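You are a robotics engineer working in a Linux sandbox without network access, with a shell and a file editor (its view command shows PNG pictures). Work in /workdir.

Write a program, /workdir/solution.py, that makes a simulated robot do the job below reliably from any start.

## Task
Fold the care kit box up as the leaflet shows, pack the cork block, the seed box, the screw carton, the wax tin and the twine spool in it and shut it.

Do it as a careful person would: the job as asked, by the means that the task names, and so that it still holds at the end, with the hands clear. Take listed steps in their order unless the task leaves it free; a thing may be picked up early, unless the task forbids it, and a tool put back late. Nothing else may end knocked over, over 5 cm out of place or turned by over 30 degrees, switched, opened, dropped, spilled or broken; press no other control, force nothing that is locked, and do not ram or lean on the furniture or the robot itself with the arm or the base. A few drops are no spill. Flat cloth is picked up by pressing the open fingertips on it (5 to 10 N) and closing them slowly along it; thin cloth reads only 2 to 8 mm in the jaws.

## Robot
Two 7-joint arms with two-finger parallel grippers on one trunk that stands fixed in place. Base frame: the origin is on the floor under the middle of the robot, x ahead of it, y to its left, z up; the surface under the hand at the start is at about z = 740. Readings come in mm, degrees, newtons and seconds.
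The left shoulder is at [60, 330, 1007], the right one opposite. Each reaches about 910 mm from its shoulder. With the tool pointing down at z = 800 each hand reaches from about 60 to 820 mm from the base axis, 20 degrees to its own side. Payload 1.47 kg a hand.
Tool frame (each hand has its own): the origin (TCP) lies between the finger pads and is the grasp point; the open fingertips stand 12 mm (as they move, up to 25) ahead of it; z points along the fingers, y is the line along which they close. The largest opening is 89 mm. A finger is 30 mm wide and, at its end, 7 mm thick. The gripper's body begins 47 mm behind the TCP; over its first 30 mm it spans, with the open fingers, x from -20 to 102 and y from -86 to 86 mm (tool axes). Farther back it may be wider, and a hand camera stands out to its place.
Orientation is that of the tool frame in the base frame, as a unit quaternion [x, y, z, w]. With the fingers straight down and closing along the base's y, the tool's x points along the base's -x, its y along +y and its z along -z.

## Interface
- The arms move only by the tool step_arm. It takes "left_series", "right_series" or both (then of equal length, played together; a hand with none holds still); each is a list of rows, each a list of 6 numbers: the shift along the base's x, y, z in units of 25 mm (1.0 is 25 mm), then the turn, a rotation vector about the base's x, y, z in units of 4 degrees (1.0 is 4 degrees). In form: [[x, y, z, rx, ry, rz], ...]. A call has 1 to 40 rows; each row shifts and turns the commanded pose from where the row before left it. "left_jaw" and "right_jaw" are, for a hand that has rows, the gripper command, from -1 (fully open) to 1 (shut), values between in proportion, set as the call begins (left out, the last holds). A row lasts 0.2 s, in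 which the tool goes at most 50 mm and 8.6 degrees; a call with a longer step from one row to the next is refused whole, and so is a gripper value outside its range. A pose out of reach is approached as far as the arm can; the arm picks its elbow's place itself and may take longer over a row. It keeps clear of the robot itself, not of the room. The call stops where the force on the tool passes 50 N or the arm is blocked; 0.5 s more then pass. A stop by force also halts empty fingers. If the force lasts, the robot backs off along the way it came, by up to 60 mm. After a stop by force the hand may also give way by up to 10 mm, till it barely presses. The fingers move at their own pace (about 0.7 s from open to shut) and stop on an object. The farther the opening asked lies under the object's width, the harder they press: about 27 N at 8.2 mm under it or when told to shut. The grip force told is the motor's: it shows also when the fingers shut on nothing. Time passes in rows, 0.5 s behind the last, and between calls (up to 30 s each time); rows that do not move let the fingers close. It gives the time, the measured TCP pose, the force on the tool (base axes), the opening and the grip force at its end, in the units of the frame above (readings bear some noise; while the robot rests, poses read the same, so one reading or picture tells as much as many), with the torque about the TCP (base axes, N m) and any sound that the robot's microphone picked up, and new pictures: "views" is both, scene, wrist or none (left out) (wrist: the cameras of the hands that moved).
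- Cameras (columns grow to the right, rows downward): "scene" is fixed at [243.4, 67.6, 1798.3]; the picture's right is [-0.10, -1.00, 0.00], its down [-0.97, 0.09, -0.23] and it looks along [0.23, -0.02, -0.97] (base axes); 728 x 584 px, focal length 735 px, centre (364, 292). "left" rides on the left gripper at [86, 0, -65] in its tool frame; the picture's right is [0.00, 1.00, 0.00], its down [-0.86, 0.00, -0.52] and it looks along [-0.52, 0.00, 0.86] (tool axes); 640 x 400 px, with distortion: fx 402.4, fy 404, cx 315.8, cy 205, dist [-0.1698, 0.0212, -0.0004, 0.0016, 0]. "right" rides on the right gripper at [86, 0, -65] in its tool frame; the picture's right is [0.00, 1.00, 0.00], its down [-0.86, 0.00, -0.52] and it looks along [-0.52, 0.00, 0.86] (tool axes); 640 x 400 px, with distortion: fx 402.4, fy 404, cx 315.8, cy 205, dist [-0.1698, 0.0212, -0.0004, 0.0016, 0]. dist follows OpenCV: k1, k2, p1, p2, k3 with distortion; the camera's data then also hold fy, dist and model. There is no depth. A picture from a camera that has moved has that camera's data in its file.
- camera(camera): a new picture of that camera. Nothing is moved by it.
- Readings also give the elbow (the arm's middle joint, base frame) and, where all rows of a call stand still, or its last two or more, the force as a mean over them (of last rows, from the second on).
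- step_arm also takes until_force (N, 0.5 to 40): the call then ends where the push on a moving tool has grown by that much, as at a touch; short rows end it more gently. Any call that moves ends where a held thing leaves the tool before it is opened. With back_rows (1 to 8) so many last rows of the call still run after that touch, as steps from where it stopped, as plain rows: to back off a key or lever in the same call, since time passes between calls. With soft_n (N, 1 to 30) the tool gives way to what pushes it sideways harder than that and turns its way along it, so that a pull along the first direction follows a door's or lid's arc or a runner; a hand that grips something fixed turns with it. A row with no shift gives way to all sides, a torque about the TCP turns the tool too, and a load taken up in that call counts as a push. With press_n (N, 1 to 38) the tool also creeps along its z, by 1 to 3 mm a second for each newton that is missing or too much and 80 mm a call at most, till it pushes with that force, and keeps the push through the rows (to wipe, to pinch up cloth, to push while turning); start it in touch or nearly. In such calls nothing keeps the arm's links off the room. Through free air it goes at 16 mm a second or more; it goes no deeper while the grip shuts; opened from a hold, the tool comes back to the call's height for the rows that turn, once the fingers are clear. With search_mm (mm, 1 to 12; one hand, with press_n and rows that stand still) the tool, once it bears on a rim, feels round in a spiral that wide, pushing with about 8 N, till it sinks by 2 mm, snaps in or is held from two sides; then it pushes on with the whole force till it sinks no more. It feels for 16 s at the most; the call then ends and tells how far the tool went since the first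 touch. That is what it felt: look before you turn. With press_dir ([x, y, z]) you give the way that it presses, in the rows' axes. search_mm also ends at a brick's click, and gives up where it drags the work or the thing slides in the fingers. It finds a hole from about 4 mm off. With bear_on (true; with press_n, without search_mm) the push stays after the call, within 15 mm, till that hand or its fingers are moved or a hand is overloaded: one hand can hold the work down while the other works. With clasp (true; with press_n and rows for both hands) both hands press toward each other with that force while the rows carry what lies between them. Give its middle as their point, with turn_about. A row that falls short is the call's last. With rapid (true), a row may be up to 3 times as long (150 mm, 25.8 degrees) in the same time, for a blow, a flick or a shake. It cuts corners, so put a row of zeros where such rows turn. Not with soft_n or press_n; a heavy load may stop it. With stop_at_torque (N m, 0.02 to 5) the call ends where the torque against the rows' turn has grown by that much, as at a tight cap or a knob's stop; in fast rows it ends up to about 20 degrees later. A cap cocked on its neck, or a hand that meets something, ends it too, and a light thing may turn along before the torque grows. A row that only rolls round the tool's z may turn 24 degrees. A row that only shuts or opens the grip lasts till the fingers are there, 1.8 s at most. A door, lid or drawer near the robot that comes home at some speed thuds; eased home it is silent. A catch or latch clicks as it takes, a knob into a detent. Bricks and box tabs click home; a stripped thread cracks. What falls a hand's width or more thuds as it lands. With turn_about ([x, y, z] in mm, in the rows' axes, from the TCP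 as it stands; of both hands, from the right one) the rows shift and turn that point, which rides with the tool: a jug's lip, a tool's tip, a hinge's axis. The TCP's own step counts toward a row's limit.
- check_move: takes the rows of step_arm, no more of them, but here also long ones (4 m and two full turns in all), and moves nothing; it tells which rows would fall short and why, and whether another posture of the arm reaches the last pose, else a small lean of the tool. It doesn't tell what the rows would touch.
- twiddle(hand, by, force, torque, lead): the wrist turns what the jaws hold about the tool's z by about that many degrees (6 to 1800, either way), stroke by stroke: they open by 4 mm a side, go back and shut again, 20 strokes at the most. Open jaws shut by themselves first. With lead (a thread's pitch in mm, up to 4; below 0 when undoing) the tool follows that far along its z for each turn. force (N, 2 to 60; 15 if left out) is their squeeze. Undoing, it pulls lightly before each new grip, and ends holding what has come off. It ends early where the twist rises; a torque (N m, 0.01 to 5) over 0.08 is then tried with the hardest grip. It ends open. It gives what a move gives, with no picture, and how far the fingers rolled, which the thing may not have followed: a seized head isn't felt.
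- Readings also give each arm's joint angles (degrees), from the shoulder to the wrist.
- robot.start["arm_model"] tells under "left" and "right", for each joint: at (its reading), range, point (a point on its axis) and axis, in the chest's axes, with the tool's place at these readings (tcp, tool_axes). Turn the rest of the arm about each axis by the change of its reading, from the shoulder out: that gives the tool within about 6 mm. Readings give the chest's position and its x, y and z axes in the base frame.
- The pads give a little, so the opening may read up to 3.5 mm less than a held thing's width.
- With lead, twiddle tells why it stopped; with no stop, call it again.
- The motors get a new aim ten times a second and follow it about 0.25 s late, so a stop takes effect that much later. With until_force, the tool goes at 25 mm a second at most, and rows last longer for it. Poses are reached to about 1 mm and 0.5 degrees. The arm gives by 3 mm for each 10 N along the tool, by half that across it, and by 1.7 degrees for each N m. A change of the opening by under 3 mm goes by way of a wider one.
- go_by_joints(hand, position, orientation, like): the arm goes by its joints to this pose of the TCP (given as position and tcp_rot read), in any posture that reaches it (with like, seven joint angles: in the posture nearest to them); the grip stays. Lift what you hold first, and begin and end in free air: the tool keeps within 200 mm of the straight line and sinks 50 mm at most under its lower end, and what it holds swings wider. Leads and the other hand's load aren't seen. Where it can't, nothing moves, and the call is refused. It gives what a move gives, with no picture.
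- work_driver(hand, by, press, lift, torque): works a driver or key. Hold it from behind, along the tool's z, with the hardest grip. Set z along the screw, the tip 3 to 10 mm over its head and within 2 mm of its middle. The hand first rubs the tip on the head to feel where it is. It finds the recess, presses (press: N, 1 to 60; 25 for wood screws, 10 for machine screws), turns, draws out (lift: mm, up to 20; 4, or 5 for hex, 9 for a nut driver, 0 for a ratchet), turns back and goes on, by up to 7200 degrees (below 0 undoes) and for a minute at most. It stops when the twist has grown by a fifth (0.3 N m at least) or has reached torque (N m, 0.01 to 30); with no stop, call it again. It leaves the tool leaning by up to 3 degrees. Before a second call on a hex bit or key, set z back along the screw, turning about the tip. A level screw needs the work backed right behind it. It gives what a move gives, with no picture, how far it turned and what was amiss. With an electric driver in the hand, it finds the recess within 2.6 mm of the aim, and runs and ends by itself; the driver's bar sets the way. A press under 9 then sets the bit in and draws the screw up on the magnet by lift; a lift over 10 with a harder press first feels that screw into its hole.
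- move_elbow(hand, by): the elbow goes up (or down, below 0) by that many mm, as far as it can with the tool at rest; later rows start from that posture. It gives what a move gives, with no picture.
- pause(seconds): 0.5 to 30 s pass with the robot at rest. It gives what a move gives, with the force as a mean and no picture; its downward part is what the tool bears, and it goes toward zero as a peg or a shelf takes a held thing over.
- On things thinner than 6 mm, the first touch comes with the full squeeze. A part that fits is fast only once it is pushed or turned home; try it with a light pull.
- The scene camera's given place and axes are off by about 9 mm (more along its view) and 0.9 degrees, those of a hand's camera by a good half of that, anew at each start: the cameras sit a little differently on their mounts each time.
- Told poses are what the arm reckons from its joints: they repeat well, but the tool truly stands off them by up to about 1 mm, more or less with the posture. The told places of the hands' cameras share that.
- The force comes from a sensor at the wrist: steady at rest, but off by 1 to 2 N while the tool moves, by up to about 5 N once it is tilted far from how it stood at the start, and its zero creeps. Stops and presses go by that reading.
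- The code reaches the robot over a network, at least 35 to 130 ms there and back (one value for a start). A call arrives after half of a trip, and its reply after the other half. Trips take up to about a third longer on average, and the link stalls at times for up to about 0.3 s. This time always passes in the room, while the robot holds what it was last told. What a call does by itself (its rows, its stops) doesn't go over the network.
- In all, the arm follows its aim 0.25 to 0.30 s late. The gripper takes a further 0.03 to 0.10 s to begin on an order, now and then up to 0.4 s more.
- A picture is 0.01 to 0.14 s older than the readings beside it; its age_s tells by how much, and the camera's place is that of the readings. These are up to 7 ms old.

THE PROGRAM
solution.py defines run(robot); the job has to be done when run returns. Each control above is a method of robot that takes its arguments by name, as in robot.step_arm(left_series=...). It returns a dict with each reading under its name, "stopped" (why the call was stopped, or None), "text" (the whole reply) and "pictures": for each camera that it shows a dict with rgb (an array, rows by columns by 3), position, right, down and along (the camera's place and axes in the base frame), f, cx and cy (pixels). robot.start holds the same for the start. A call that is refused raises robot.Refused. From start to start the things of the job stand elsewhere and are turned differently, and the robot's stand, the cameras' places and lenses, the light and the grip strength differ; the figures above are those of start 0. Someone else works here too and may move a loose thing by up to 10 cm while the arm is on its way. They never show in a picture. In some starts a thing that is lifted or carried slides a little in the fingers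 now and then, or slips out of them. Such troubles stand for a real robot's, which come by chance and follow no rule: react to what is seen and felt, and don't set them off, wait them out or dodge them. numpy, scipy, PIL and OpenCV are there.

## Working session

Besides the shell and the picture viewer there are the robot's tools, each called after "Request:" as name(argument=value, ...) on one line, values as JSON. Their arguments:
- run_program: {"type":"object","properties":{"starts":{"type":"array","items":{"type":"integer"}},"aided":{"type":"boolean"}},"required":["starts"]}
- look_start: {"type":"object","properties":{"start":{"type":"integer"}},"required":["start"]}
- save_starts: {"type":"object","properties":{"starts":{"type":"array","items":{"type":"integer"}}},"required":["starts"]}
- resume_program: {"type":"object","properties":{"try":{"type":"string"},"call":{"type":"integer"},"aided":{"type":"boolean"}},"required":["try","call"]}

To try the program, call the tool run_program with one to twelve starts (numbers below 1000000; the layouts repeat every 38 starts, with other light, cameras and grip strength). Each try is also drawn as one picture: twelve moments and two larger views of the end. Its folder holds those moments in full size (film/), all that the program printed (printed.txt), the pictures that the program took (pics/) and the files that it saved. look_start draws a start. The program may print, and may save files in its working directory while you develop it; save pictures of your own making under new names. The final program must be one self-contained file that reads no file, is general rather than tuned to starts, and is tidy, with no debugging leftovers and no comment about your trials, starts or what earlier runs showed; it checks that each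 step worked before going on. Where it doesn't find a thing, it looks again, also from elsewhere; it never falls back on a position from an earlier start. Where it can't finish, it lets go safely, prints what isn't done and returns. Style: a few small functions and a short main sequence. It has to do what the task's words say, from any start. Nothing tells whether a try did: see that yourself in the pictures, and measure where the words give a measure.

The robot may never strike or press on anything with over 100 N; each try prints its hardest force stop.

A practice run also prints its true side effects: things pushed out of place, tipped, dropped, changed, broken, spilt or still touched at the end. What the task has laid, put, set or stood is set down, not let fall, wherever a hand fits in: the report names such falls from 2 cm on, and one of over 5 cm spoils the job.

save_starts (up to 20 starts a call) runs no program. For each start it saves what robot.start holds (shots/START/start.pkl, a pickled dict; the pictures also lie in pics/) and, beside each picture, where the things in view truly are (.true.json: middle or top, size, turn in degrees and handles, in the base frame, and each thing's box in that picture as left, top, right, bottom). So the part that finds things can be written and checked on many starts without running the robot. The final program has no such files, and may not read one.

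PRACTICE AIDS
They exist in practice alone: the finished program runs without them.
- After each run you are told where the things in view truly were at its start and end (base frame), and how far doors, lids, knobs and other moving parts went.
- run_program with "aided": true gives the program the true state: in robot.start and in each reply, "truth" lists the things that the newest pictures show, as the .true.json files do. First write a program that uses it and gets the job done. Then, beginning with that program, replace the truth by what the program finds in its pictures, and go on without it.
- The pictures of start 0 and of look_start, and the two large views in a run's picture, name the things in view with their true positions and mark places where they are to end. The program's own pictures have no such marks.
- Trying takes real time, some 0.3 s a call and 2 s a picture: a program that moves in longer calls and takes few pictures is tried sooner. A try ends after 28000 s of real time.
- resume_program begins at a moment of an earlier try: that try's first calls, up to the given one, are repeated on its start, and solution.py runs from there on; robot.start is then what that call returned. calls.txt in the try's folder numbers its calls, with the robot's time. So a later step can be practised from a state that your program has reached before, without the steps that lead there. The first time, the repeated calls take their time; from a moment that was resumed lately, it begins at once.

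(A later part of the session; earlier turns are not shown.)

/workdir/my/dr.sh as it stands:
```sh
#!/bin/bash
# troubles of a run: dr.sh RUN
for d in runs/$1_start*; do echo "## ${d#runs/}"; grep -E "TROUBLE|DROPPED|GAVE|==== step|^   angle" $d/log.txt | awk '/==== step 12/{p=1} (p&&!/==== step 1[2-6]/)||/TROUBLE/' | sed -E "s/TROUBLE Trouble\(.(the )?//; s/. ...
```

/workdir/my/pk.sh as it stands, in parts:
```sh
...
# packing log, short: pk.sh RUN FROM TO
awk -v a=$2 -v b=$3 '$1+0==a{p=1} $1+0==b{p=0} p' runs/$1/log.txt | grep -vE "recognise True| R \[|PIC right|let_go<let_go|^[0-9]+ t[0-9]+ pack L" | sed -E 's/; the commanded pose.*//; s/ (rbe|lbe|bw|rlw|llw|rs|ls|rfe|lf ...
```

Request:
run_program(starts=[16,4,8,11,12,15,18,19], aided=true)

```text
start 16: the program ran to its end; ended at 1616 s after 843 calls; force stops 13, the hardest at 51 N; side effects: kit twine was dropped, not set down; cork block was let fall 4 cm into its place; twine spool was let fall 5 cm into its place; picture: runs/064_start16/film.png
truly, at the start (base frame, mm): care kit box middle [529.0, -213.0, 742.0], turned -180.0 degrees; cork block middle [573.0, 140.0, 763.0], turned 165.0 degrees; care kit box inside top [529.0, -215.0, 743.0], turned -180.0 degrees; seed box middle [591.0, 40.0, 762.0], turned 166.0 degrees; screw carton middle [501.0, 71.0, 765.0], turned 157.0 degrees; wax tin middle [646.0, 211.0, 763.0], turned 162.0 degrees; twine spool middle [555.0, 240.0, 767.0], turned 162.0 degrees; care kit box right side middle [406.0, -214.0, 742.0], turned to 0.0 degrees (shut 90.0, open 0.0); care kit box right front ear middle [406.0, -116.0, 742.0], turned to -0.0 degrees (shut 90.0, open 0.0); goods board middle [574.0, 142.0, 746.0], turned 162.0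 degrees; care kit box right back ear middle [407.0, -309.0, 741.0], turned to 0.0 degrees (shut 90.0, open 0.0); care kit box front wall middle [529.0, -117.0, 742.0], turned to -0.0 degrees (shut 90.0, open 0.0); care kit box wall top middle [529.0, -92.0, 742.0], turned to 0.0 degrees (shut 90.0, open 0.0); care kit box back wall middle [530.0, -309.0, 742.0], turned to 0.3 degrees (shut 90.0, open 0.0); care kit box inner wall middle [529.0, -68.0, 742.0], turned to 0.0 degrees (shut 90.0, open 0.0); care kit box right lid wing middle [417.0, -403.0, 743.0], turned to -0.0 degrees (shut 90.0, open 0.0)
truly, at the end (base frame, mm): care kit box middle [439.0, -201.0, 741.0], turned -101.0 degrees; cork block middle [443.0, -113.0, 760.0], turned 169.0 degrees; care kit box inside top [441.0, -201.0, 743.0], turned -101.0 degrees; seed box middle [424.0, -183.0, 753.0], turned 168.0 degrees; screw carton middle [440.0, -154.0, 759.0], turned 170.0 degrees; wax tin middle [480.0, -219.0, 754.0], turned -151.0 degrees; twine spool middle [485.0, -149.0, 758.0], turned 78.0 degrees; care kit box left lid wing middle [572.0, -123.0, 845.0], turned to 73.3 degrees (shut 90.0, open 0.0); care kit box left side middle [458.0, -101.0, 763.0], turned to 89.0 degrees (shut 90.0, open 0.0); care kit box left back ear middle [525.0, -138.0, 763.0], turned to 85.3 degrees (shut 90.0, open 0.0); care kit box lid flap middle [580.0, -228.0, 912.0], turned to 66.9 degrees (shut 90.0, open 0.0); care kit box lid middle [567.0, -225.0, 836.0], turned to 22.0 degrees (shut 90.0, open 0.0); purple t-shirt middle [517.0, -573.0, 765.0], its own corners (two of the hem, then the upper outer ends) [[426.0, -529.0, 742.0], [543.0, -647.0, 742.0], [563.0, -625.0, 756.0], [526.0, -460.0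, 754.0]], the middle of its top edge [624.0, -642.0, 749.0], 22% lying open; care kit box right lid wing middle [535.0, -318.0, 845.0], turned to 88.8 degrees (shut 90.0, open 0.0); care kit box wall top middle [369.0, -188.0, 785.0], turned to 89.2 degrees (shut 90.0, open 0.0); care kit box inner wall middle [373.0, -189.0, 764.0], turned to 89.9 degrees (shut 90.0, open 0.0)
truly, parts that move: care kit box right side turns from 90 (shut) to 0 (open) degrees: 0 at the start, 0 to 145.5 on the way, 89 at the end; care kit box right front ear turns from 90 (shut) to 0 (open) degrees: -0 at the start, -26.2 to 147.3 on the way, 89.5 at the end; care kit box right back ear turns from 90 (shut) to 0 (open) degrees: 0 at the start, -26.1 to 148.3 on the way, 85.2 at the end; care kit box front wall turns from 90 (shut) to 0 (open) degrees: -0 at the start, -0.1 to 90.6 on the way, 89.3 at the end; care kit box wall top turns from 90 (shut) to 0 (open) degrees: 0 at the start, 0 to 131.2 on the way, 89.2 at the end; care kit box back wall turns from 90 (shut) to 0 (open) degrees: 0.3 at the start, -0.2 to 91.5 on the way, 79.5 at the end; care kit box inner wall turns from 90 (shut) to 0 (open) degrees: 0 at the start, 0 to 108.5 on the way, 89.9 at the end; care kit box right lid wing turns from 90 (shut) to 0 (open) degrees: -0 at the start, -0.7 to 153.5 on the way, 88.8 at the end
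The box is folded, packed and shut.

start 4: the program ran to its end; ended at 903 s after 510 calls; force stops 0; side effects: none; picture: runs/064_start4/film.png
truly, at the start (base frame, mm): care kit box middle [501.0, -241.0, 741.0], turned -85.0 degrees; cork block middle [542.0, 221.0, 763.0], turned -90.0 degrees; care kit box inside top [503.0, -241.0, 743.0], turned -85.0 degrees; seed box middle [634.0, 265.0, 762.0], turned -89.0 degrees; screw carton middle [628.0, 170.0, 765.0], turned -98.0 degrees; wax tin middle [454.0, 273.0, 763.0], turned -93.0 degrees; twine spool middle [450.0, 178.0, 767.0], turned -93.0 degrees; goods board middle [540.0, 222.0, 746.0], turned -93.0 degrees; care kit box left front ear middle [392.0, -128.0, 741.0], turned to -0.0 degrees (shut 90.0, open 0.0); care kit box front wall middle [406.0, -250.0, 741.0], turned to -0.0 degrees (shut 90.0, open 0.0); care kit box left side middle [490.0, -118.0, 741.0], turned to 0.0 degrees (shut 90.0, open 0.0); care kit box wall top middle [381.0, -252.0, 741.0], turned to -0.0 degrees (shut 90.0, open 0.0); care kit box inner wall middle [357.0, -254.0, 741.0], turned to -0.0 degrees (shut 90.0, open 0.0); care kit box left back ear middle [584.0, -109.0, 741.0], turned to 0.0 degrees (shut 90.0, open 0.0); care kit box back wall middle [597.0, -232.0, 741.0], turned to -0.0 degrees (shut 90.0, open 0.0); care kit box right front ear middle [415.0, -372.0, 741.0], turned to -0.0 degrees (shut 90.0, open 0.0)
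truly, at the end (base frame, mm): care kit box middle [470.0, -139.0, 741.0], turned -90.0 degrees; cork block middle [441.0, -196.0, 754.0], turned 179.0 degrees; care kit box inside top [472.0, -139.0, 743.0], turned -90.0 degrees; seed box middle [450.0, -138.0, 753.0], turned 179.0 degrees; screw carton middle [446.0, -81.0, 756.0], turned 180.0 degrees; wax tin middle [509.0, -151.0, 754.0], turned 118.0 degrees; twine spool middle [510.0, -84.0, 762.0], turned 179.0 degrees; care kit box right lid wing middle [473.0, -237.0, 765.0], turned to 87.5 degrees (shut 90.0, open 0.0); care kit box right side middle [470.0, -241.0, 763.0], turned to 89.4 degrees (shut 90.0, open 0.0); care kit box right back ear middle [541.0, -217.0, 763.0], turned to 89.5 degrees (shut 90.0, open 0.0); care kit box lid middle [475.0, -139.0, 781.0], turned to 92.6 degrees (shut 90.0, open 0.0); care kit box wall top middle [399.0, -138.0, 785.0], turned to 85.6 degrees (shut 90.0, open 0.0); care kit box inner wall middle [403.0, -138.0, 764.0], turned to 93.4 degrees (shut 90.0, open 0.0); care kit box lid flap middle [407.0, -138.0, 761.0], turned to 87.6 degrees (shut 90.0, open 0.0); care kit box back wall middle [545.0, -139.0, 763.0], turned to 90.0 degrees (shut 90.0, open 0.0); care kit box front wall middle [396.0, -138.0, 763.0], turned to 89.3 degrees (shut 90.0, open 0.0)
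truly, parts that move: care kit box left front ear turns from 90 (shut) to 0 (open) degrees: -0 at the start, -20.7 to 148.4 on the way, 89.5 at the end; care kit box front wall turns from 90 (shut) to 0 (open) degrees: -0 at the start, -0 to 90.5 on the way, 89.3 at the end; care kit box left side turns from 90 (shut) to 0 (open) degrees: 0 at the start, -0.1 to 143.4 on the way, 88.8 at the end; care kit box wall top turns from 90 (shut) to 0 (open) degrees: -0 at the start, -0 to 130 on the way, 85.6 at the end; care kit box inner wall turns from 90 (shut) to 0 (open) degrees: -0 at the start, -0 to 108.5 on the way, 93.4 at the end; care kit box left back ear turns from 90 (shut) to 0 (open) degrees: 0 at the start, -20.6 to 151.3 on the way, 89.5 at the end; care kit box back wall turns from 90 (shut) to 0 (open) degrees: -0 at the start, -0.2 to 90.6 on the way, 90 at the end; care kit box right front ear turns from 90 (shut) to 0 (open) degrees: -0 at the start, -23.4 to 148.4 on the way, 89.5 at the end
The box is folded, packed and shut.

start 8: the program ran to its end; ended at 915 s after 501 calls; force stops 0; side effects: kit screws was dropped, not set down; screw carton was let fall 5 cm into its place; picture: runs/064_start8/film.png
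truly, at the start (base frame, mm): care kit box middle [580.0, -281.0, 741.0], turned -91.0 degrees; cork block middle [577.0, 128.0, 763.0], turned 19.0 degrees; care kit box inside top [582.0, -281.0, 743.0], turned -91.0 degrees; seed box middle [506.0, 202.0, 762.0], turned 20.0 degrees; screw carton middle [599.0, 226.0, 765.0], turned 11.0 degrees; wax tin middle [555.0, 28.0, 763.0], turned 16.0 degrees; twine spool middle [647.0, 54.0, 767.0], turned 16.0 degrees; goods board middle [577.0, 126.0, 746.0], turned 16.0 degrees; care kit box inner wall middle [435.0, -278.0, 741.0], turned to -0.0 degrees (shut 90.0, open 0.0); care kit box wall top middle [460.0, -278.0, 741.0], turned to -0.0 degrees (shut 90.0, open 0.0); care kit box left front ear middle [486.0, -156.0, 741.0], turned to -0.0 degrees (shut 90.0, open 0.0); care kit box front wall middle [485.0, -279.0, 741.0], turned to -0.0 degrees (shut 90.0, open 0.0); care kit box left side middle [584.0, -158.0, 741.0], turned to 0.0 degrees (shut 90.0, open 0.0); care kit box right front ear middle [479.0, -402.0, 741.0], turned to -0.0 degrees (shut 90.0, open 0.0); care kit box right side middle [577.0, -405.0, 741.0], turned to 0.0 degrees (shut 90.0, open 0.0); care kit box left back ear middle [679.0, -161.0, 741.0], turned to 0.0 degrees (shut 90.0, open 0.0)
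truly, at the end (base frame, mm): care kit box middle [497.0, -217.0, 741.0], turned -90.0 degrees; cork block middle [475.0, -274.0, 760.0], turned 0.0 degrees; care kit box inside top [499.0, -217.0, 743.0], turned -90.0 degrees; seed box middle [476.0, -216.0, 761.0], turned 0.0 degrees; screw carton middle [473.0, -148.0, 756.0], turned -2.0 degrees; wax tin middle [533.0, -228.0, 754.0], turned -13.0 degrees; twine spool middle [536.0, -153.0, 758.0], turned -10.0 degrees; care kit box right lid wing middle [499.0, -314.0, 768.0], turned to 88.3 degrees (shut 90.0, open 0.0); care kit box right side middle [497.0, -319.0, 763.0], turned to 89.1 degrees (shut 90.0, open 0.0); care kit box right back ear middle [568.0, -294.0, 763.0], turned to 89.5 degrees (shut 90.0, open 0.0); care kit box lid middle [502.0, -217.0, 784.0], turned to 90.7 degrees (shut 90.0, open 0.0); care kit box wall top middle [426.0, -217.0, 785.0], turned to 85.3 degrees (shut 90.0, open 0.0); care kit box lid flap middle [433.0, -217.0, 766.0], turned to 89.5 degrees (shut 90.0, open 0.0); care kit box inner wall middle [430.0, -217.0, 764.0], turned to 93.8 degrees (shut 90.0, open 0.0); care kit box back wall middle [571.0, -217.0, 763.0], turned to 89.8 degrees (shut 90.0, open 0.0); care kit box front wall middle [423.0, -217.0, 763.0], turned to 89.3 degrees (shut 90.0, open 0.0)
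truly, parts that move: care kit box inner wall turns from 90 (shut) to 0 (open) degrees: -0 at the start, -0 to 109.3 on the way, 93.8 at the end; care kit box wall top turns from 90 (shut) to 0 (open) degrees: -0 at the start, -0 to 129.8 on the way, 85.3 at the end; care kit box left front ear turns from 90 (shut) to 0 (open) degrees: -0 at the start, -17.7 to 149.6 on the way, 89.5 at the end; care kit box front wall turns from 90 (shut) to 0 (open) degrees: -0 at the start, -0.1 to 90.6 on the way, 89.3 at the end; care kit box left side turns from 90 (shut) to 0 (open) degrees: 0 at the start, -0.1 to 142.3 on the way, 88.8 at the end; care kit box right front ear turns from 90 (shut) to 0 (open) degrees: -0 at the start, -24.2 to 147.8 on the way, 89.5 at the end; care kit box right side turns from 90 (shut) to 0 (open) degrees: 0 at the start, 0 to 144.8 on the way, 89.1 at the end; care kit box left back ear turns from 90 (shut) to 0 (open) degrees: 0 at the start, -17.7 to 153.2 on the way, 89.5 at the end
The box is folded, packed and shut.

start 11: the program ran to its end; ended at 968 s after 544 calls; force stops 0; side effects: none; picture: runs/064_start11/film.png
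truly, at the start (base frame, mm): care kit box middle [580.0, -138.0, 741.0], turned -131.0 degrees; cork block middle [524.0, 199.0, 763.0], turned -161.0 degrees; care kit box inside top [582.0, -139.0, 743.0], turned -131.0 degrees; seed box middle [595.0, 125.0, 762.0], turned -160.0 degrees; screw carton middle [502.0, 101.0, 765.0], turned -169.0 degrees; wax tin middle [545.0, 298.0, 763.0], turned -164.0 degrees; twine spool middle [453.0, 272.0, 767.0], turned -164.0 degrees; care kit box right front ear middle [426.0, -166.0, 741.0], turned to -0.0 degrees (shut 90.0, open 0.0); care kit box wall top middle [489.0, -59.0, 741.0], turned to -0.0 degrees (shut 90.0, open 0.0); care kit box front wall middle [508.0, -75.0, 741.0], turned to -0.0 degrees (shut 90.0, open 0.0); care kit box inner wall middle [471.0, -43.0, 741.0], turned to 0.0 degrees (shut 90.0, open 0.0); goods board middle [523.0, 200.0, 746.0], turned -164.0 degrees; care kit box right side middle [500.0, -231.0, 741.0], turned to 0.0 degrees (shut 90.0, open 0.0); care kit box left front ear middle [587.0, 19.0, 741.0], turned to -0.0 degrees (shut 90.0, open 0.0); care kit box right back ear middle [572.0, -293.0, 741.0], turned to 0.0 degrees (shut 90.0, open 0.0); care kit box back wall middle [653.0, -200.0, 741.0], turned to -0.0 degrees (shut 90.0, open 0.0)
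truly, at the end (base frame, mm): care kit box middle [475.0, -140.0, 741.0], turned -90.0 degrees; cork block middle [447.0, -197.0, 754.0], turned -179.0 degrees; care kit box inside top [477.0, -140.0, 743.0], turned -90.0 degrees; seed box middle [454.0, -138.0, 753.0], turned -179.0 degrees; screw carton middle [453.0, -82.0, 756.0], turned -179.0 degrees; wax tin middle [513.0, -152.0, 754.0], turned -169.0 degrees; twine spool middle [519.0, -83.0, 762.0], turned -179.0 degrees; care kit box right lid wing middle [478.0, -238.0, 767.0], turned to 88.2 degrees (shut 90.0, open 0.0); care kit box right side middle [476.0, -242.0, 763.0], turned to 89.2 degrees (shut 90.0, open 0.0); care kit box right back ear middle [547.0, -217.0, 763.0], turned to 89.7 degrees (shut 90.0, open 0.0); care kit box lid middle [480.0, -140.0, 783.0], turned to 91.0 degrees (shut 90.0, open 0.0); care kit box wall top middle [404.0, -141.0, 785.0], turned to 85.8 degrees (shut 90.0, open 0.0); care kit box lid flap middle [411.0, -141.0, 764.0], turned to 89.3 degrees (shut 90.0, open 0.0); care kit box inner wall middle [408.0, -141.0, 764.0], turned to 93.2 degrees (shut 90.0, open 0.0); care kit box front wall middle [401.0, -141.0, 763.0], turned to 89.3 degrees (shut 90.0, open 0.0); care kit box back wall middle [549.0, -140.0, 763.0], turned to 90.3 degrees (shut 90.0, open 0.0)
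truly, parts that move: care kit box right front ear turns from 90 (shut) to 0 (open) degrees: -0 at the start, -25.5 to 147.9 on the way, 89.5 at the end; care kit box wall top turns from 90 (shut) to 0 (open) degrees: -0 at the start, -0.1 to 130.8 on the way, 85.8 at the end; care kit box front wall turns from 90 (shut) to 0 (open) degrees: -0 at the start, -0.1 to 90.6 on the way, 89.3 at the end; care kit box inner wall turns from 90 (shut) to 0 (open) degrees: 0 at the start, 0 to 108.5 on the way, 93.2 at the end; care kit box right side turns from 90 (shut) to 0 (open) degrees: 0 at the start, 0 to 145.2 on the way, 89.2 at the end; care kit box left front ear turns from 90 (shut) to 0 (open) degrees: -0 at the start, -20 to 149.8 on the way, 89.5 at the end; care kit box right back ear turns from 90 (shut) to 0 (open) degrees: 0 at the start, -25.4 to 149.8 on the way, 89.7 at the end; care kit box back wall turns from 90 (shut) to 0 (open) degrees: -0 at the start, -0.2 to 90.6 on the way, 90.3 at the end
The box is folded, packed and shut.

start 12: the program ran to its end; ended at 1093 s after 601 calls; force stops 0; side effects: twine spool was let fall 4 cm into its place; picture: runs/064_start12/film.png
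truly, at the start (base frame, mm): care kit box middle [464.0, -236.0, 741.0], turned -106.0 degrees; cork block middle [522.0, 90.0, 763.0], turned -1.0 degrees; care kit box inside top [466.0, -236.0, 743.0], turned -106.0 degrees; seed box middle [480.0, 183.0, 762.0], turned 0.0 degrees; screw carton middle [576.0, 175.0, 765.0], turned -9.0 degrees; wax tin middle [469.0, 3.0, 763.0], turned -4.0 degrees; twine spool middle [564.0, -3.0, 767.0], turned -4.0 degrees; care kit box front wall middle [372.0, -209.0, 741.0], turned to -0.0 degrees (shut 90.0, open 0.0); goods board middle [522.0, 88.0, 746.0], turned -4.0 degrees; care kit box wall top middle [348.0, -202.0, 741.0], turned to -0.0 degrees (shut 90.0, open 0.0); care kit box inner wall middle [325.0, -196.0, 741.0], turned to -0.0 degrees (shut 90.0, open 0.0); care kit box right front ear middle [336.0, -327.0, 741.0], turned to -0.0 degrees (shut 90.0, open 0.0); care kit box left front ear middle [404.0, -91.0, 741.0], turned to -0.0 degrees (shut 90.0, open 0.0); care kit box right side middle [430.0, -354.0, 741.0], turned to 0.0 degrees (shut 90.0, open 0.0); care kit box left side middle [498.0, -118.0, 741.0], turned to 0.0 degrees (shut 90.0, open 0.0); care kit box back wall middle [556.0, -263.0, 741.0], turned to -0.0 degrees (shut 90.0, open 0.0)
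truly, at the end (base frame, mm): care kit box middle [481.0, -220.0, 741.0], turned -91.0 degrees; cork block middle [456.0, -277.0, 760.0], turned -2.0 degrees; care kit box inside top [483.0, -220.0, 743.0], turned -91.0 degrees; seed box middle [459.0, -219.0, 753.0], turned -1.0 degrees; screw carton middle [459.0, -162.0, 759.0], turned -1.0 degrees; wax tin middle [521.0, -232.0, 754.0], turned -49.0 degrees; twine spool middle [513.0, -151.0, 762.0], turned 3.0 degrees; care kit box right lid wing middle [482.0, -318.0, 766.0], turned to 87.5 degrees (shut 90.0, open 0.0); care kit box right side middle [480.0, -322.0, 763.0], turned to 89.2 degrees (shut 90.0, open 0.0); care kit box right back ear middle [551.0, -299.0, 763.0], turned to 89.5 degrees (shut 90.0, open 0.0); care kit box lid middle [486.0, -220.0, 783.0], turned to 91.7 degrees (shut 90.0, open 0.0); care kit box wall top middle [410.0, -219.0, 785.0], turned to 85.0 degrees (shut 90.0, open 0.0); care kit box lid flap middle [418.0, -219.0, 763.0], turned to 88.5 degrees (shut 90.0, open 0.0); care kit box inner wall middle [414.0, -219.0, 764.0], turned to 94.0 degrees (shut 90.0, open 0.0); care kit box back wall middle [555.0, -221.0, 763.0], turned to 90.0 degrees (shut 90.0, open 0.0); care kit box front wall middle [407.0, -219.0, 763.0], turned to 89.3 degrees (shut 90.0, open 0.0)
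truly, parts that move: care kit box front wall turns from 90 (shut) to 0 (open) degrees: -0 at the start, -0 to 90.5 on the way, 89.3 at the end; care kit box wall top turns from 90 (shut) to 0 (open) degrees: -0 at the start, -0 to 129.6 on the way, 85 at the end; care kit box inner wall turns from 90 (shut) to 0 (open) degrees: -0 at the start, -0 to 108.7 on the way, 94 at the end; care kit box right front ear turns from 90 (shut) to 0 (open) degrees: -0 at the start, -24.1 to 147.8 on the way, 89.5 at the end; care kit box left front ear turns from 90 (shut) to 0 (open) degrees: -0 at the start, -22 to 148.8 on the way, 89.5 at the end; care kit box right side turns from 90 (shut) to 0 (open) degrees: 0 at the start, 0 to 144.7 on the way, 89.2 at the end; care kit box left side turns from 90 (shut) to 0 (open) degrees: 0 at the start, 0 to 143.9 on the way, 88.8 at the end; care kit box back wall turns from 90 (shut) to 0 (open) degrees: -0 at the start, -0.2 to 90.6 on the way, 90 at the end
The box is folded, packed and shut.

start 15: the program ran to its end; ended at 990 s after 561 calls; force stops 0; side effects: twine spool was let fall 4 cm into its place; picture: runs/064_start15/film.png
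truly, at the start (base frame, mm): care kit box middle [590.0, -150.0, 741.0], turned -113.0 degrees; cork block middle [583.0, 214.0, 763.0], turned 14.0 degrees; care kit box inside top [592.0, -150.0, 743.0], turned -113.0 degrees; seed box middle [518.0, 293.0, 762.0], turned 15.0 degrees; screw carton middle [613.0, 310.0, 765.0], turned 6.0 degrees; wax tin middle [553.0, 117.0, 763.0], turned 11.0 degrees; twine spool middle [647.0, 135.0, 767.0], turned 11.0 degrees; care kit box inner wall middle [456.0, -93.0, 741.0], turned to -0.0 degrees (shut 90.0, open 0.0); care kit box wall top middle [479.0, -103.0, 741.0], turned to -0.0 degrees (shut 90.0, open 0.0); care kit box front wall middle [502.0, -113.0, 741.0], turned to -0.0 degrees (shut 90.0, open 0.0); care kit box right front ear middle [452.0, -225.0, 741.0], turned to -0.0 degrees (shut 90.0, open 0.0); care kit box right side middle [542.0, -263.0, 741.0], turned to 0.0 degrees (shut 90.0, open 0.0); care kit box left front ear middle [547.0, 2.0, 741.0], turned to -0.0 degrees (shut 90.0, open 0.0); care kit box left side middle [638.0, -36.0, 741.0], turned to 0.0 degrees (shut 90.0, open 0.0); care kit box back wall middle [678.0, -187.0, 741.0], turned to -0.0 degrees (shut 90.0, open 0.0); care kit box right back ear middle [630.0, -300.0, 741.0], turned to 0.0 degrees (shut 90.0, open 0.0)
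truly, at the end (base frame, mm): care kit box middle [497.0, -140.0, 741.0], turned -90.0 degrees; cork block middle [473.0, -197.0, 760.0], turned 0.0 degrees; care kit box inside top [499.0, -140.0, 743.0], turned -90.0 degrees; seed box middle [478.0, -138.0, 753.0], turned 2.0 degrees; screw carton middle [472.0, -83.0, 759.0], turned 0.0 degrees; wax tin middle [535.0, -153.0, 754.0], turned 2.0 degrees; twine spool middle [538.0, -86.0, 758.0], turned -74.0 degrees; care kit box right lid wing middle [502.0, -237.0, 769.0], turned to 87.9 degrees (shut 90.0, open 0.0); care kit box right side middle [498.0, -242.0, 763.0], turned to 89.3 degrees (shut 90.0, open 0.0); care kit box right back ear middle [569.0, -217.0, 763.0], turned to 89.3 degrees (shut 90.0, open 0.0); care kit box lid middle [505.0, -140.0, 785.0], turned to 92.8 degrees (shut 90.0, open 0.0); care kit box wall top middle [426.0, -140.0, 785.0], turned to 86.9 degrees (shut 90.0, open 0.0); care kit box lid flap middle [435.0, -140.0, 768.0], turned to 86.6 degrees (shut 90.0, open 0.0); care kit box inner wall middle [430.0, -140.0, 764.0], turned to 92.1 degrees (shut 90.0, open 0.0); care kit box back wall middle [573.0, -139.0, 763.0], turned to 87.0 degrees (shut 90.0, open 0.0); care kit box front wall middle [423.0, -140.0, 763.0], turned to 89.3 degrees (shut 90.0, open 0.0)
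truly, parts that move: care kit box inner wall turns from 90 (shut) to 0 (open) degrees: -0 at the start, -0 to 108.3 on the way, 92.1 at the end; care kit box wall top turns from 90 (shut) to 0 (open) degrees: -0 at the start, -0 to 131 on the way, 86.9 at the end; care kit box front wall turns from 90 (shut) to 0 (open) degrees: -0 at the start, -0.1 to 90.6 on the way, 89.3 at the end; care kit box right front ear turns from 90 (shut) to 0 (open) degrees: -0 at the start, -22.1 to 150 on the way, 89.5 at the end; care kit box right side turns from 90 (shut) to 0 (open) degrees: 0 at the start, 0 to 144 on the way, 89.3 at the end; care kit box left front ear turns from 90 (shut) to 0 (open) degrees: -0 at the start, -24.1 to 148.5 on the way, 89.5 at the end; care kit box left side turns from 90 (shut) to 0 (open) degrees: 0 at the start, -0.1 to 144.7 on the way, 88.9 at the end; care kit box back wall turns from 90 (shut) to 0 (open) degrees: -0 at the start, -0.2 to 90.6 on the way, 87 at the end
The box is folded, packed and shut.

start 18: the program ran to its end; ended at 989 s after 541 calls; force stops 0; side effects: none; picture: runs/064_start18/film.png
truly, at the start (base frame, mm): care kit box middle [448.0, -209.0, 741.0], turned -80.0 degrees; cork block middle [512.0, 111.0, 763.0], turned 18.0 degrees; care kit box inside top [450.0, -209.0, 743.0], turned -80.0 degrees; seed box middle [442.0, 185.0, 762.0], turned 19.0 degrees; screw carton middle [535.0, 208.0, 765.0], turned 10.0 degrees; wax tin middle [489.0, 11.0, 763.0], turned 15.0 degrees; twine spool middle [582.0, 36.0, 767.0], turned 15.0 degrees; goods board middle [513.0, 109.0, 746.0], turned 15.0 degrees; care kit box left side middle [427.0, -88.0, 741.0], turned to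 0.0 degrees (shut 90.0, open 0.0); care kit box front wall middle [354.0, -225.0, 741.0], turned to -0.0 degrees (shut 90.0, open 0.0); care kit box back wall middle [543.0, -193.0, 741.0], turned to -0.0 degrees (shut 90.0, open 0.0); care kit box left front ear middle [331.0, -104.0, 741.0], turned to -0.0 degrees (shut 90.0, open 0.0); care kit box left back ear middle [521.0, -72.0, 741.0], turned to 0.0 degrees (shut 90.0, open 0.0); care kit box wall top middle [329.0, -229.0, 741.0], turned to -0.0 degrees (shut 90.0, open 0.0); care kit box inner wall middle [305.0, -233.0, 741.0], turned to -0.0 degrees (shut 90.0, open 0.0); care kit box right side middle [469.0, -330.0, 741.0], turned to 0.0 degrees (shut 90.0, open 0.0)
truly, at the end (base frame, mm): care kit box middle [474.0, -211.0, 741.0], turned -90.0 degrees; cork block middle [454.0, -268.0, 760.0], turned 1.0 degrees; care kit box inside top [475.0, -211.0, 743.0], turned -90.0 degrees; seed box middle [455.0, -211.0, 753.0], turned 1.0 degrees; screw carton middle [453.0, -155.0, 759.0], turned 0.0 degrees; wax tin middle [509.0, -222.0, 754.0], turned 43.0 degrees; twine spool middle [514.0, -156.0, 758.0], turned -34.0 degrees; care kit box right lid wing middle [476.0, -309.0, 767.0], turned to 87.5 degrees (shut 90.0, open 0.0); care kit box right side middle [474.0, -313.0, 763.0], turned to 89.1 degrees (shut 90.0, open 0.0); care kit box right back ear middle [545.0, -288.0, 763.0], turned to 89.7 degrees (shut 90.0, open 0.0); care kit box lid middle [479.0, -211.0, 784.0], turned to 90.5 degrees (shut 90.0, open 0.0); care kit box wall top middle [403.0, -211.0, 785.0], turned to 85.2 degrees (shut 90.0, open 0.0); care kit box lid flap middle [410.0, -211.0, 765.0], turned to 89.8 degrees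 (shut 90.0, open 0.0); care kit box inner wall middle [407.0, -211.0, 764.0], turned to 93.8 degrees (shut 90.0, open 0.0); care kit box back wall middle [548.0, -211.0, 763.0], turned to 90.3 degrees (shut 90.0, open 0.0); care kit box front wall middle [399.0, -211.0, 763.0], turned to 89.3 degrees (shut 90.0, open 0.0)
truly, parts that move: care kit box left side turns from 90 (shut) to 0 (open) degrees: 0 at the start, -0.1 to 144.3 on the way, 88.8 at the end; care kit box front wall turns from 90 (shut) to 0 (open) degrees: -0 at the start, -0 to 90.5 on the way, 89.3 at the end; care kit box back wall turns from 90 (shut) to 0 (open) degrees: -0 at the start, -0.2 to 90.6 on the way, 90.3 at the end; care kit box left front ear turns from 90 (shut) to 0 (open) degrees: -0 at the start, -23.1 to 148.8 on the way, 89.5 at the end; care kit box left back ear turns from 90 (shut) to 0 (open) degrees: 0 at the start, -23.1 to 151.5 on the way, 89.7 at the end; care kit box wall top turns from 90 (shut) to 0 (open) degrees: -0 at the start, -0 to 127.7 on the way, 85.2 at the end; care kit box inner wall turns from 90 (shut) to 0 (open) degrees: -0 at the start, -0 to 108 on the way, 93.8 at the end; care kit box right side turns from 90 (shut) to 0 (open) degrees: 0 at the start, 0 to 143 on the way, 89.1 at the end
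The box is folded, packed and shut.

start 19: the program ran to its end; ended at 851 s after 494 calls; force stops 0; side effects: screw carton was let fall 4 cm into its place; picture: runs/064_start19/film.png
truly, at the start (base frame, mm): care kit box middle [566.0, -283.0, 741.0], turned -77.0 degrees; cork block middle [602.0, 77.0, 763.0], turned 97.0 degrees; care kit box inside top [568.0, -283.0, 743.0], turned -77.0 degrees; seed box middle [515.0, 23.0, 762.0], turned 98.0 degrees; screw carton middle [511.0, 119.0, 765.0], turned 89.0 degrees; wax tin middle [695.0, 35.0, 763.0], turned 94.0 degrees; twine spool middle [688.0, 131.0, 767.0], turned 94.0 degrees; goods board middle [604.0, 77.0, 746.0], turned 94.0 degrees; care kit box left front ear middle [444.0, -185.0, 741.0], turned to -0.0 degrees (shut 90.0, open 0.0); care kit box wall top middle [448.0, -310.0, 741.0], turned to -0.0 degrees (shut 90.0, open 0.0); care kit box inner wall middle [424.0, -315.0, 741.0], turned to -0.0 degrees (shut 90.0, open 0.0); care kit box front wall middle [472.0, -304.0, 741.0], turned to -0.0 degrees (shut 90.0, open 0.0); care kit box left side middle [539.0, -163.0, 741.0], turned to 0.0 degrees (shut 90.0, open 0.0); care kit box left back ear middle [632.0, -143.0, 741.0], turned to 0.0 degrees (shut 90.0, open 0.0); care kit box right front ear middle [497.0, -425.0, 741.0], turned to -0.0 degrees (shut 90.0, open 0.0); care kit box back wall middle [659.0, -262.0, 741.0], turned to -0.0 degrees (shut 90.0, open 0.0)
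truly, at the end (base frame, mm): care kit box middle [489.0, -205.0, 741.0], turned -91.0 degrees; cork block middle [458.0, -260.0, 754.0], turned -1.0 degrees; seed box middle [466.0, -204.0, 753.0], turned -1.0 degrees; screw carton middle [464.0, -146.0, 756.0], turned -1.0 degrees; wax tin middle [524.0, -218.0, 754.0], turned -78.0 degrees; twine spool middle [527.0, -151.0, 762.0], turned -1.0 degrees; care kit box right lid wing middle [490.0, -303.0, 767.0], turned to 87.4 degrees (shut 90.0, open 0.0); care kit box right side middle [487.0, -307.0, 763.0], turned to 89.1 degrees (shut 90.0, open 0.0); care kit box right back ear middle [559.0, -283.0, 763.0], turned to 89.7 degrees (shut 90.0, open 0.0); care kit box lid middle [494.0, -205.0, 783.0], turned to 90.7 degrees (shut 90.0, open 0.0); care kit box wall top middle [418.0, -204.0, 785.0], turned to 85.4 degrees (shut 90.0, open 0.0); care kit box lid flap middle [425.0, -204.0, 765.0], turned to 89.6 degrees (shut 90.0, open 0.0); care kit box inner wall middle [422.0, -204.0, 764.0], turned to 93.6 degrees (shut 90.0, open 0.0); care kit box back wall middle [563.0, -206.0, 763.0], turned to 90.2 degrees (shut 90.0, open 0.0); care kit box front wall middle [415.0, -203.0, 763.0], turned to 89.3 degrees (shut 90.0, open 0.0); care kit box left side middle [491.0, -103.0, 763.0], turned to 89.1 degrees (shut 90.0, open 0.0)
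truly, parts that move: care kit box left front ear turns from 90 (shut) to 0 (open) degrees: -0 at the start, -23.7 to 149 on the way, 89.5 at the end; care kit box wall top turns from 90 (shut) to 0 (open) degrees: -0 at the start, -0 to 130.5 on the way, 85.4 at the end; care kit box inner wall turns from 90 (shut) to 0 (open) degrees: -0 at the start, -0 to 108.1 on the way, 93.6 at the end; care kit box front wall turns from 90 (shut) to 0 (open) degrees: -0 at the start, -0.1 to 90.6 on the way, 89.3 at the end; care kit box left side turns from 90 (shut) to 0 (open) degrees: 0 at the start, -0.2 to 144.6 on the way, 89.1 at the end; care kit box left back ear turns from 90 (shut) to 0 (open) degrees: 0 at the start, -23.7 to 150.2 on the way, 89.7 at the end; care kit box right front ear turns from 90 (shut) to 0 (open) degrees: -0 at the start, -18.1 to 149.8 on the way, 89.5 at the end; care kit box back wall turns from 90 (shut) to 0 (open) degrees: -0 at the start, -0.2 to 90.6 on the way, 90.2 at the end
The box is folded, packed and shut.
```

```bash
cd /workdir; my/dr.sh 064
```

```text
## 064_start11
|cork inside [-22. 50. 14.] 180
seed outside [-22.4 117.6 66. ] 0
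screw in [-23.1 70. 16. ] 0;DRAG;DRAG
wax wall [38.7 86.7 26. ] 87;DRAG
twine edge [ 26.2 145.5 19. ] 90;SHUT@524; angle 94;
## 064_start12
|cork edge [ 16.7 141.6 17. ] 90
seed inside [-22.8 50.6 13. ] 180
screw outside [-27.2 128.7 16. ] 90;DRAG
wax in [36.9 70.1 14. ] 0;DRAG
twine wall [39.8 81.9 22. ] 90;DRAG;DRAG;DRAG;DRAG;DRAG;DRAG;DRAG;GAVE UP;SHUT@581; angle 93;
## 064_start15
|cork wall [-23.6 85.7 20. ] 90;DRAG
seed edge [ -0.6 280. 20. ] 18;doesn't go down in the box (put);box has been moved (confirm)
screw inside [-25.7 76.1 19. ] 90;DRAG
wax outside [ 31.4 158.6 11. ] 180
twine in [41.1 68.8 18. ] 0;DRAG;SHUT@541; angle 91;
## 064_start16
|cork wall [-22.8 88. 20. ] 90;DRAG;DRAG;DRAG;DRAG;DRAG;DRAG;DRAG;GAVE UP
seed edge [ 55.1 180.6 18. ] 30;is not in the hand (require_held)
screw inside [-24.4 82.3 50. ] 0;DRAG;stopped in row 25 (right hand);stopped in row 25 (right hand);stopped in row 24 (right hand);stopped in row 24 (right hand);stopped in row 24 (right hand);stopped in row 24 (left hand);GAVE UP
wax outside [ 37.5 180.7 11. ] 180
twine in [41.1 70.7 18. ] 0;DRAG;SHUT@758;stopped in row 10 (right hand);stopped in row 11 (right hand);box has been moved (confirm);front wall is not in the left hand (grip_front_wall);front wall is not in the left hand (grip_front_wall);stopped in row 10 (right hand);stopped in row 9 (right hand);box has been moved (confirm);GAVE UP;
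## 064_start18
|cork wall [-20.6 85. 20. ] 90;DRAG
seed edge [-39.2 243.1 21. ] 20
screw inside [-24. 77.5 19. ] 90;DRAG
wax outside [ 30. 131.7 23. ] 87;DRAG
twine in [40.8 69.2 18. ] 0;DRAG;SHUT@521; angle 92;
## 064_start19
|cork inside [-28. 48. 14.] 180
seed outside [-24.3 115.6 67. ] 0
screw in [-26.2 70.4 16. ] 0;DRAG
wax wall [ 39.6 158.7 11. ] 180
twine edge [ 42.7 142.1 19. ] 90;SHUT@474; angle 92;
## 064_start4
|cork inside [-24.4 48.8 14. ] 180
seed outside [-21.6 124.4 18. ] 90;DRAG;is not in the hand (require_held)
wax wall [37.6 86.4 26. ] 87;DRAG
twine edge [ -8.3 232.7 19. ] 90;SHUT@490; angle 96;
## 064_start8
|cork inside [-21.7 82.9 20. ] 90;DRAG
seed outside [-23.6 134.9 18. ] 90;is not where it was seen (draw_clear)
screw in [-23.4 69.2 16. ] 0
wax wall [ 41. 160.9 11. ] 180
twine edge [ 56.6 178.8 23. ] 31;SHUT@479; angle 106;
```

```bash
cd /workdir && for r in 16 12; do echo "## $r"; awk '/DROPPED (cork block wall|twine spool wall)/{p=1} /GAVE UP/{p=0} p' runs/064_start$r/log.txt | grep -E "draw_clear|spot" | grep -vE "hold_down|bear_on" | sed -E 's/; the commanded pose.*//; s/^([0-9]+) t[0-9]+ ([a-z_]+)[a-z_<]*/\1 \2/; s/ +/ /g; s/\.0,/,/g; s/: the force on the tool changed.*//' | cut -c1-120 | head -19; done; grep -A3 -B12 -m1 "TROUBLE.*stopped in row 25" runs/064_start16/log.txt | cut -c1-190 | tail -9
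```

```text
## 16
 spot cork block True q0.83 err [ 3.5 -2.5 -1. ] floor 2.7 shape 2 true [448, -96, 760.0] 90
 spot cork block True q0.82 err [ 2. -1. 0.] floor 2.7 shape 2 true [448, -96, 760.0] 90
341 draw_clear L [-18.6 86. 146.9] F[1.6 0.1 0.1] g0.0 R [ 39.1 -71.6 66. ] F[ 0.1 -0.3 -0.3] g0.0
344 draw_clear L [-20.6 87.4 65.8] F[ 1.5 -0.1 0.2] g0.0
345 draw_clear L [-20.5 87.4 44.2] F[ 2. -0.1 1.6] g0.0 R [ 39.9 -71.9 2.1] F[-5.5 -1.3 38.8] g0.0 !! stopped in row 10 
346 press L [-20.8 46.9 29. ] F[ 1.1 0.2 -0.1] g0.0
 spot cork block True q0.82 err [ 3.5 -1.5 0. ] floor 2.7 shape 2 true [450, -96, 760.0] 90
 spot cork block True q0.80 err [ 9.5 -1. -1. ] floor 2.7 shape 2 true [450, -96, 760.0] 90
361 draw_clear L [-10.8 86.9 146.9] F[ 1.3 -0.1 0.4] g0.0 j3=-61 R [ 39.9 -72.2 64.7] F[ 0.1 -0.3 0. ] g0.0
364 draw_clear L [-11.9 86.7 66. ] F[1.3 0.1 0.3] g0.0 j3=-57
365 draw_clear L [-10.9 86.8 44.3] F[ 1.2 -0.1 0.2] g0.0 R [ 39.6 -72.3 1.9] F[-5.6 -1.1 38.8] g0.0 !! stopped in row 10
366 press L [-11.6 44.8 28.3] F[1.4 0.1 0.2] g0.0
 spot cork block True q0.83 err [ 3. -2. 1.] floor 2.7 shape 2 true [451, -96, 760.0] 90
 spot cork block True q0.85 err [ 0.5 -1. -1. ] floor 2.7 shape 2 true [451, -96, 760.0] 90
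379 draw_clear L [-22.8 85.8 146.9] F[ 1.1 -0.1 0.1] g0.0 j3=-68 R [ 40.1 -72.5 66.1] F[ 0.1 -0.3 0.1] g0.0
382 draw_clear L [-21.6 87.2 65.6] F[ 1.6 -0.6 0.3] g0.0 j3=-63
383 draw_clear L [-21.6 86.8 44.2] F[ 1.2 -0.2 0.2] g0.0 j3=-61 R [ 39.8 -72. 1.7] F[-5.3 -1.4 38.2] g0.0 !! stopped in 
384 press L [-21.4 45.5 32.8] F[ 2.1 -1.2 2.2] g0.0 j3=-58
 spot cork block True q0.82 err [ 4. -2.5 0. ] floor 2.7 shape 2 true [452, -96, 760.0] 91
## 12
 spot twine spool True q0.81 err [ 2.4 -0.6 0. ] floor 2.7 shape 1 true [513, -139, 762.0] 90
 spot twine spool True q0.90 err [ 1.9 1.4 -1. ] floor 2.7 shape 1 true [513, -139, 762.0] 90
465 draw_clear L [ 42. 81. 146.7] F[-0.2 -0.4 0.7] g0.0 R [ 40. -72.5 65.8] F[-0. 1.2 0.2] g0.0
468 draw_clear L [41.5 83.9 65.7] F[-0.3 -0.9 1. ] g0.0
469 draw_clear L [41.7 83.6 40.7] F[ 0. -0.7 0.8] g0.0 R [ 39.2 -72.1 2.5] F[-6.6 0.9 39. ] g0.0 !! stopped in row 11 (l
470 press L [43. 53. 45.4] F[-0.4 0.2 9.6] g0.0
 spot twine spool True q0.82 err [ 2.9 0.9 -6. ] floor 2.7 shape 1 true [518, -141, 762.0] 90
 spot twine spool True q0.87 err [ 2.4 0.9 -5. ] floor 2.7 shape 1 true [518, -141, 762.0] 90
483 draw_clear L [ 45.4 81.1 147.3] F[-0.1 -0.5 0.7] g0.0 R [ 39.5 -71.6 65.6] F[0.6 1.2 0.1] g0.0
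486 draw_clear L [46.5 81.3 67.2] F[ 0.2 -1. 1.2] g0.0
487 draw_clear L [44.5 81.2 40.3] F[ 0.2 -0.7 2.2] g0.0 R [ 39.3 -71.6 2.1] F[-5.7 1.7 37.4] g0.0 !! stopped in row 10 (
488 press L [38.3 50.9 45.4] F[ 0. -0.4 9.6] g0.0
 spot twine spool True q0.81 err [ 1.9 0.9 -6. ] floor 2.7 shape 1 true [522, -143, 762.0] 90
 spot twine spool True q0.86 err [ 1.4 1.4 -5. ] floor 2.7 shape 1 true [522, -143, 762.0] 90
501 draw_clear L [ 47.2 79.8 146.3] F[ 0. -0.6 0.7] g0.0 j3=-56 R [ 40.3 -73.2 66.6] F[0.1 1.5 0.1] g0.0
504 draw_clear L [46.5 80.1 65.7] F[-0.2 -0.6 0.7] g0.0
505 draw_clear L [46.1 79.9 40.5] F[-0.3 -0.9 2.6] g0.0 R [ 38.8 -72.2 2.4] F[-5.6 0.7 37.6] g0.0 !! stopped in row 11 (
506 press L [31.9 53.8 45. ] F[-0.9 0.9 8.9] g0.0
 spot twine spool True q0.81 err [ 2.4 -0.1 1. ] floor 2.7 shape 1 true [497, -146, 762.0] 90
583 t1075 aim<pack L [ -9.5  45.4 147.6] F[ 1.1 -0.2  0.1] g88.9
584 t1076 aim<pack L [-10.1  44.3  99. ] F[ 0.7 -0.1  0.1] g88.9
585 look<aim<pack PIC left box 480.0 -197.0 0.0 wt=86 ls=92 lfe=90 iw=94 fw=89 lbe=88 bw=38 rfe=90 llw=88
   spot screw carton True q0.97 err [ 1.  -0.5 -1. ] floor 2.7 shape 1 true [470.0, -150.0, 759.0] 90
586 t1083 draw_clear<pack L [-46.6  14.2 120.1] F[-0.1 -1.1  0.2] g0.0 R [ 57.8 -72.   71.6] F[ 1.4 -0.9  0.9] g0.0 !! stopped in row 25 (right hand): the force on the tool passed its limit 
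TROUBLE Trouble('stopped in row 25 (right hand): the force on the tool passed its limit at 50 N (the readings are from after the stop) (hand on the other arm); the commanded pose is now the 
587 t1085 let_go<let_go R [ 58.7 -72.4 146.3] F[ 1.2 -3.7 -0.6] g0.0
588 t1086 let_go<let_go L [-47.9  17.1 141.5] F[-0.1  4.4 -2.8] g0.0
589 t1088 pack L [-17.6 186.8 150.8] F[ 0.9 -0.1  0.2] g0.0 j3=-64
```

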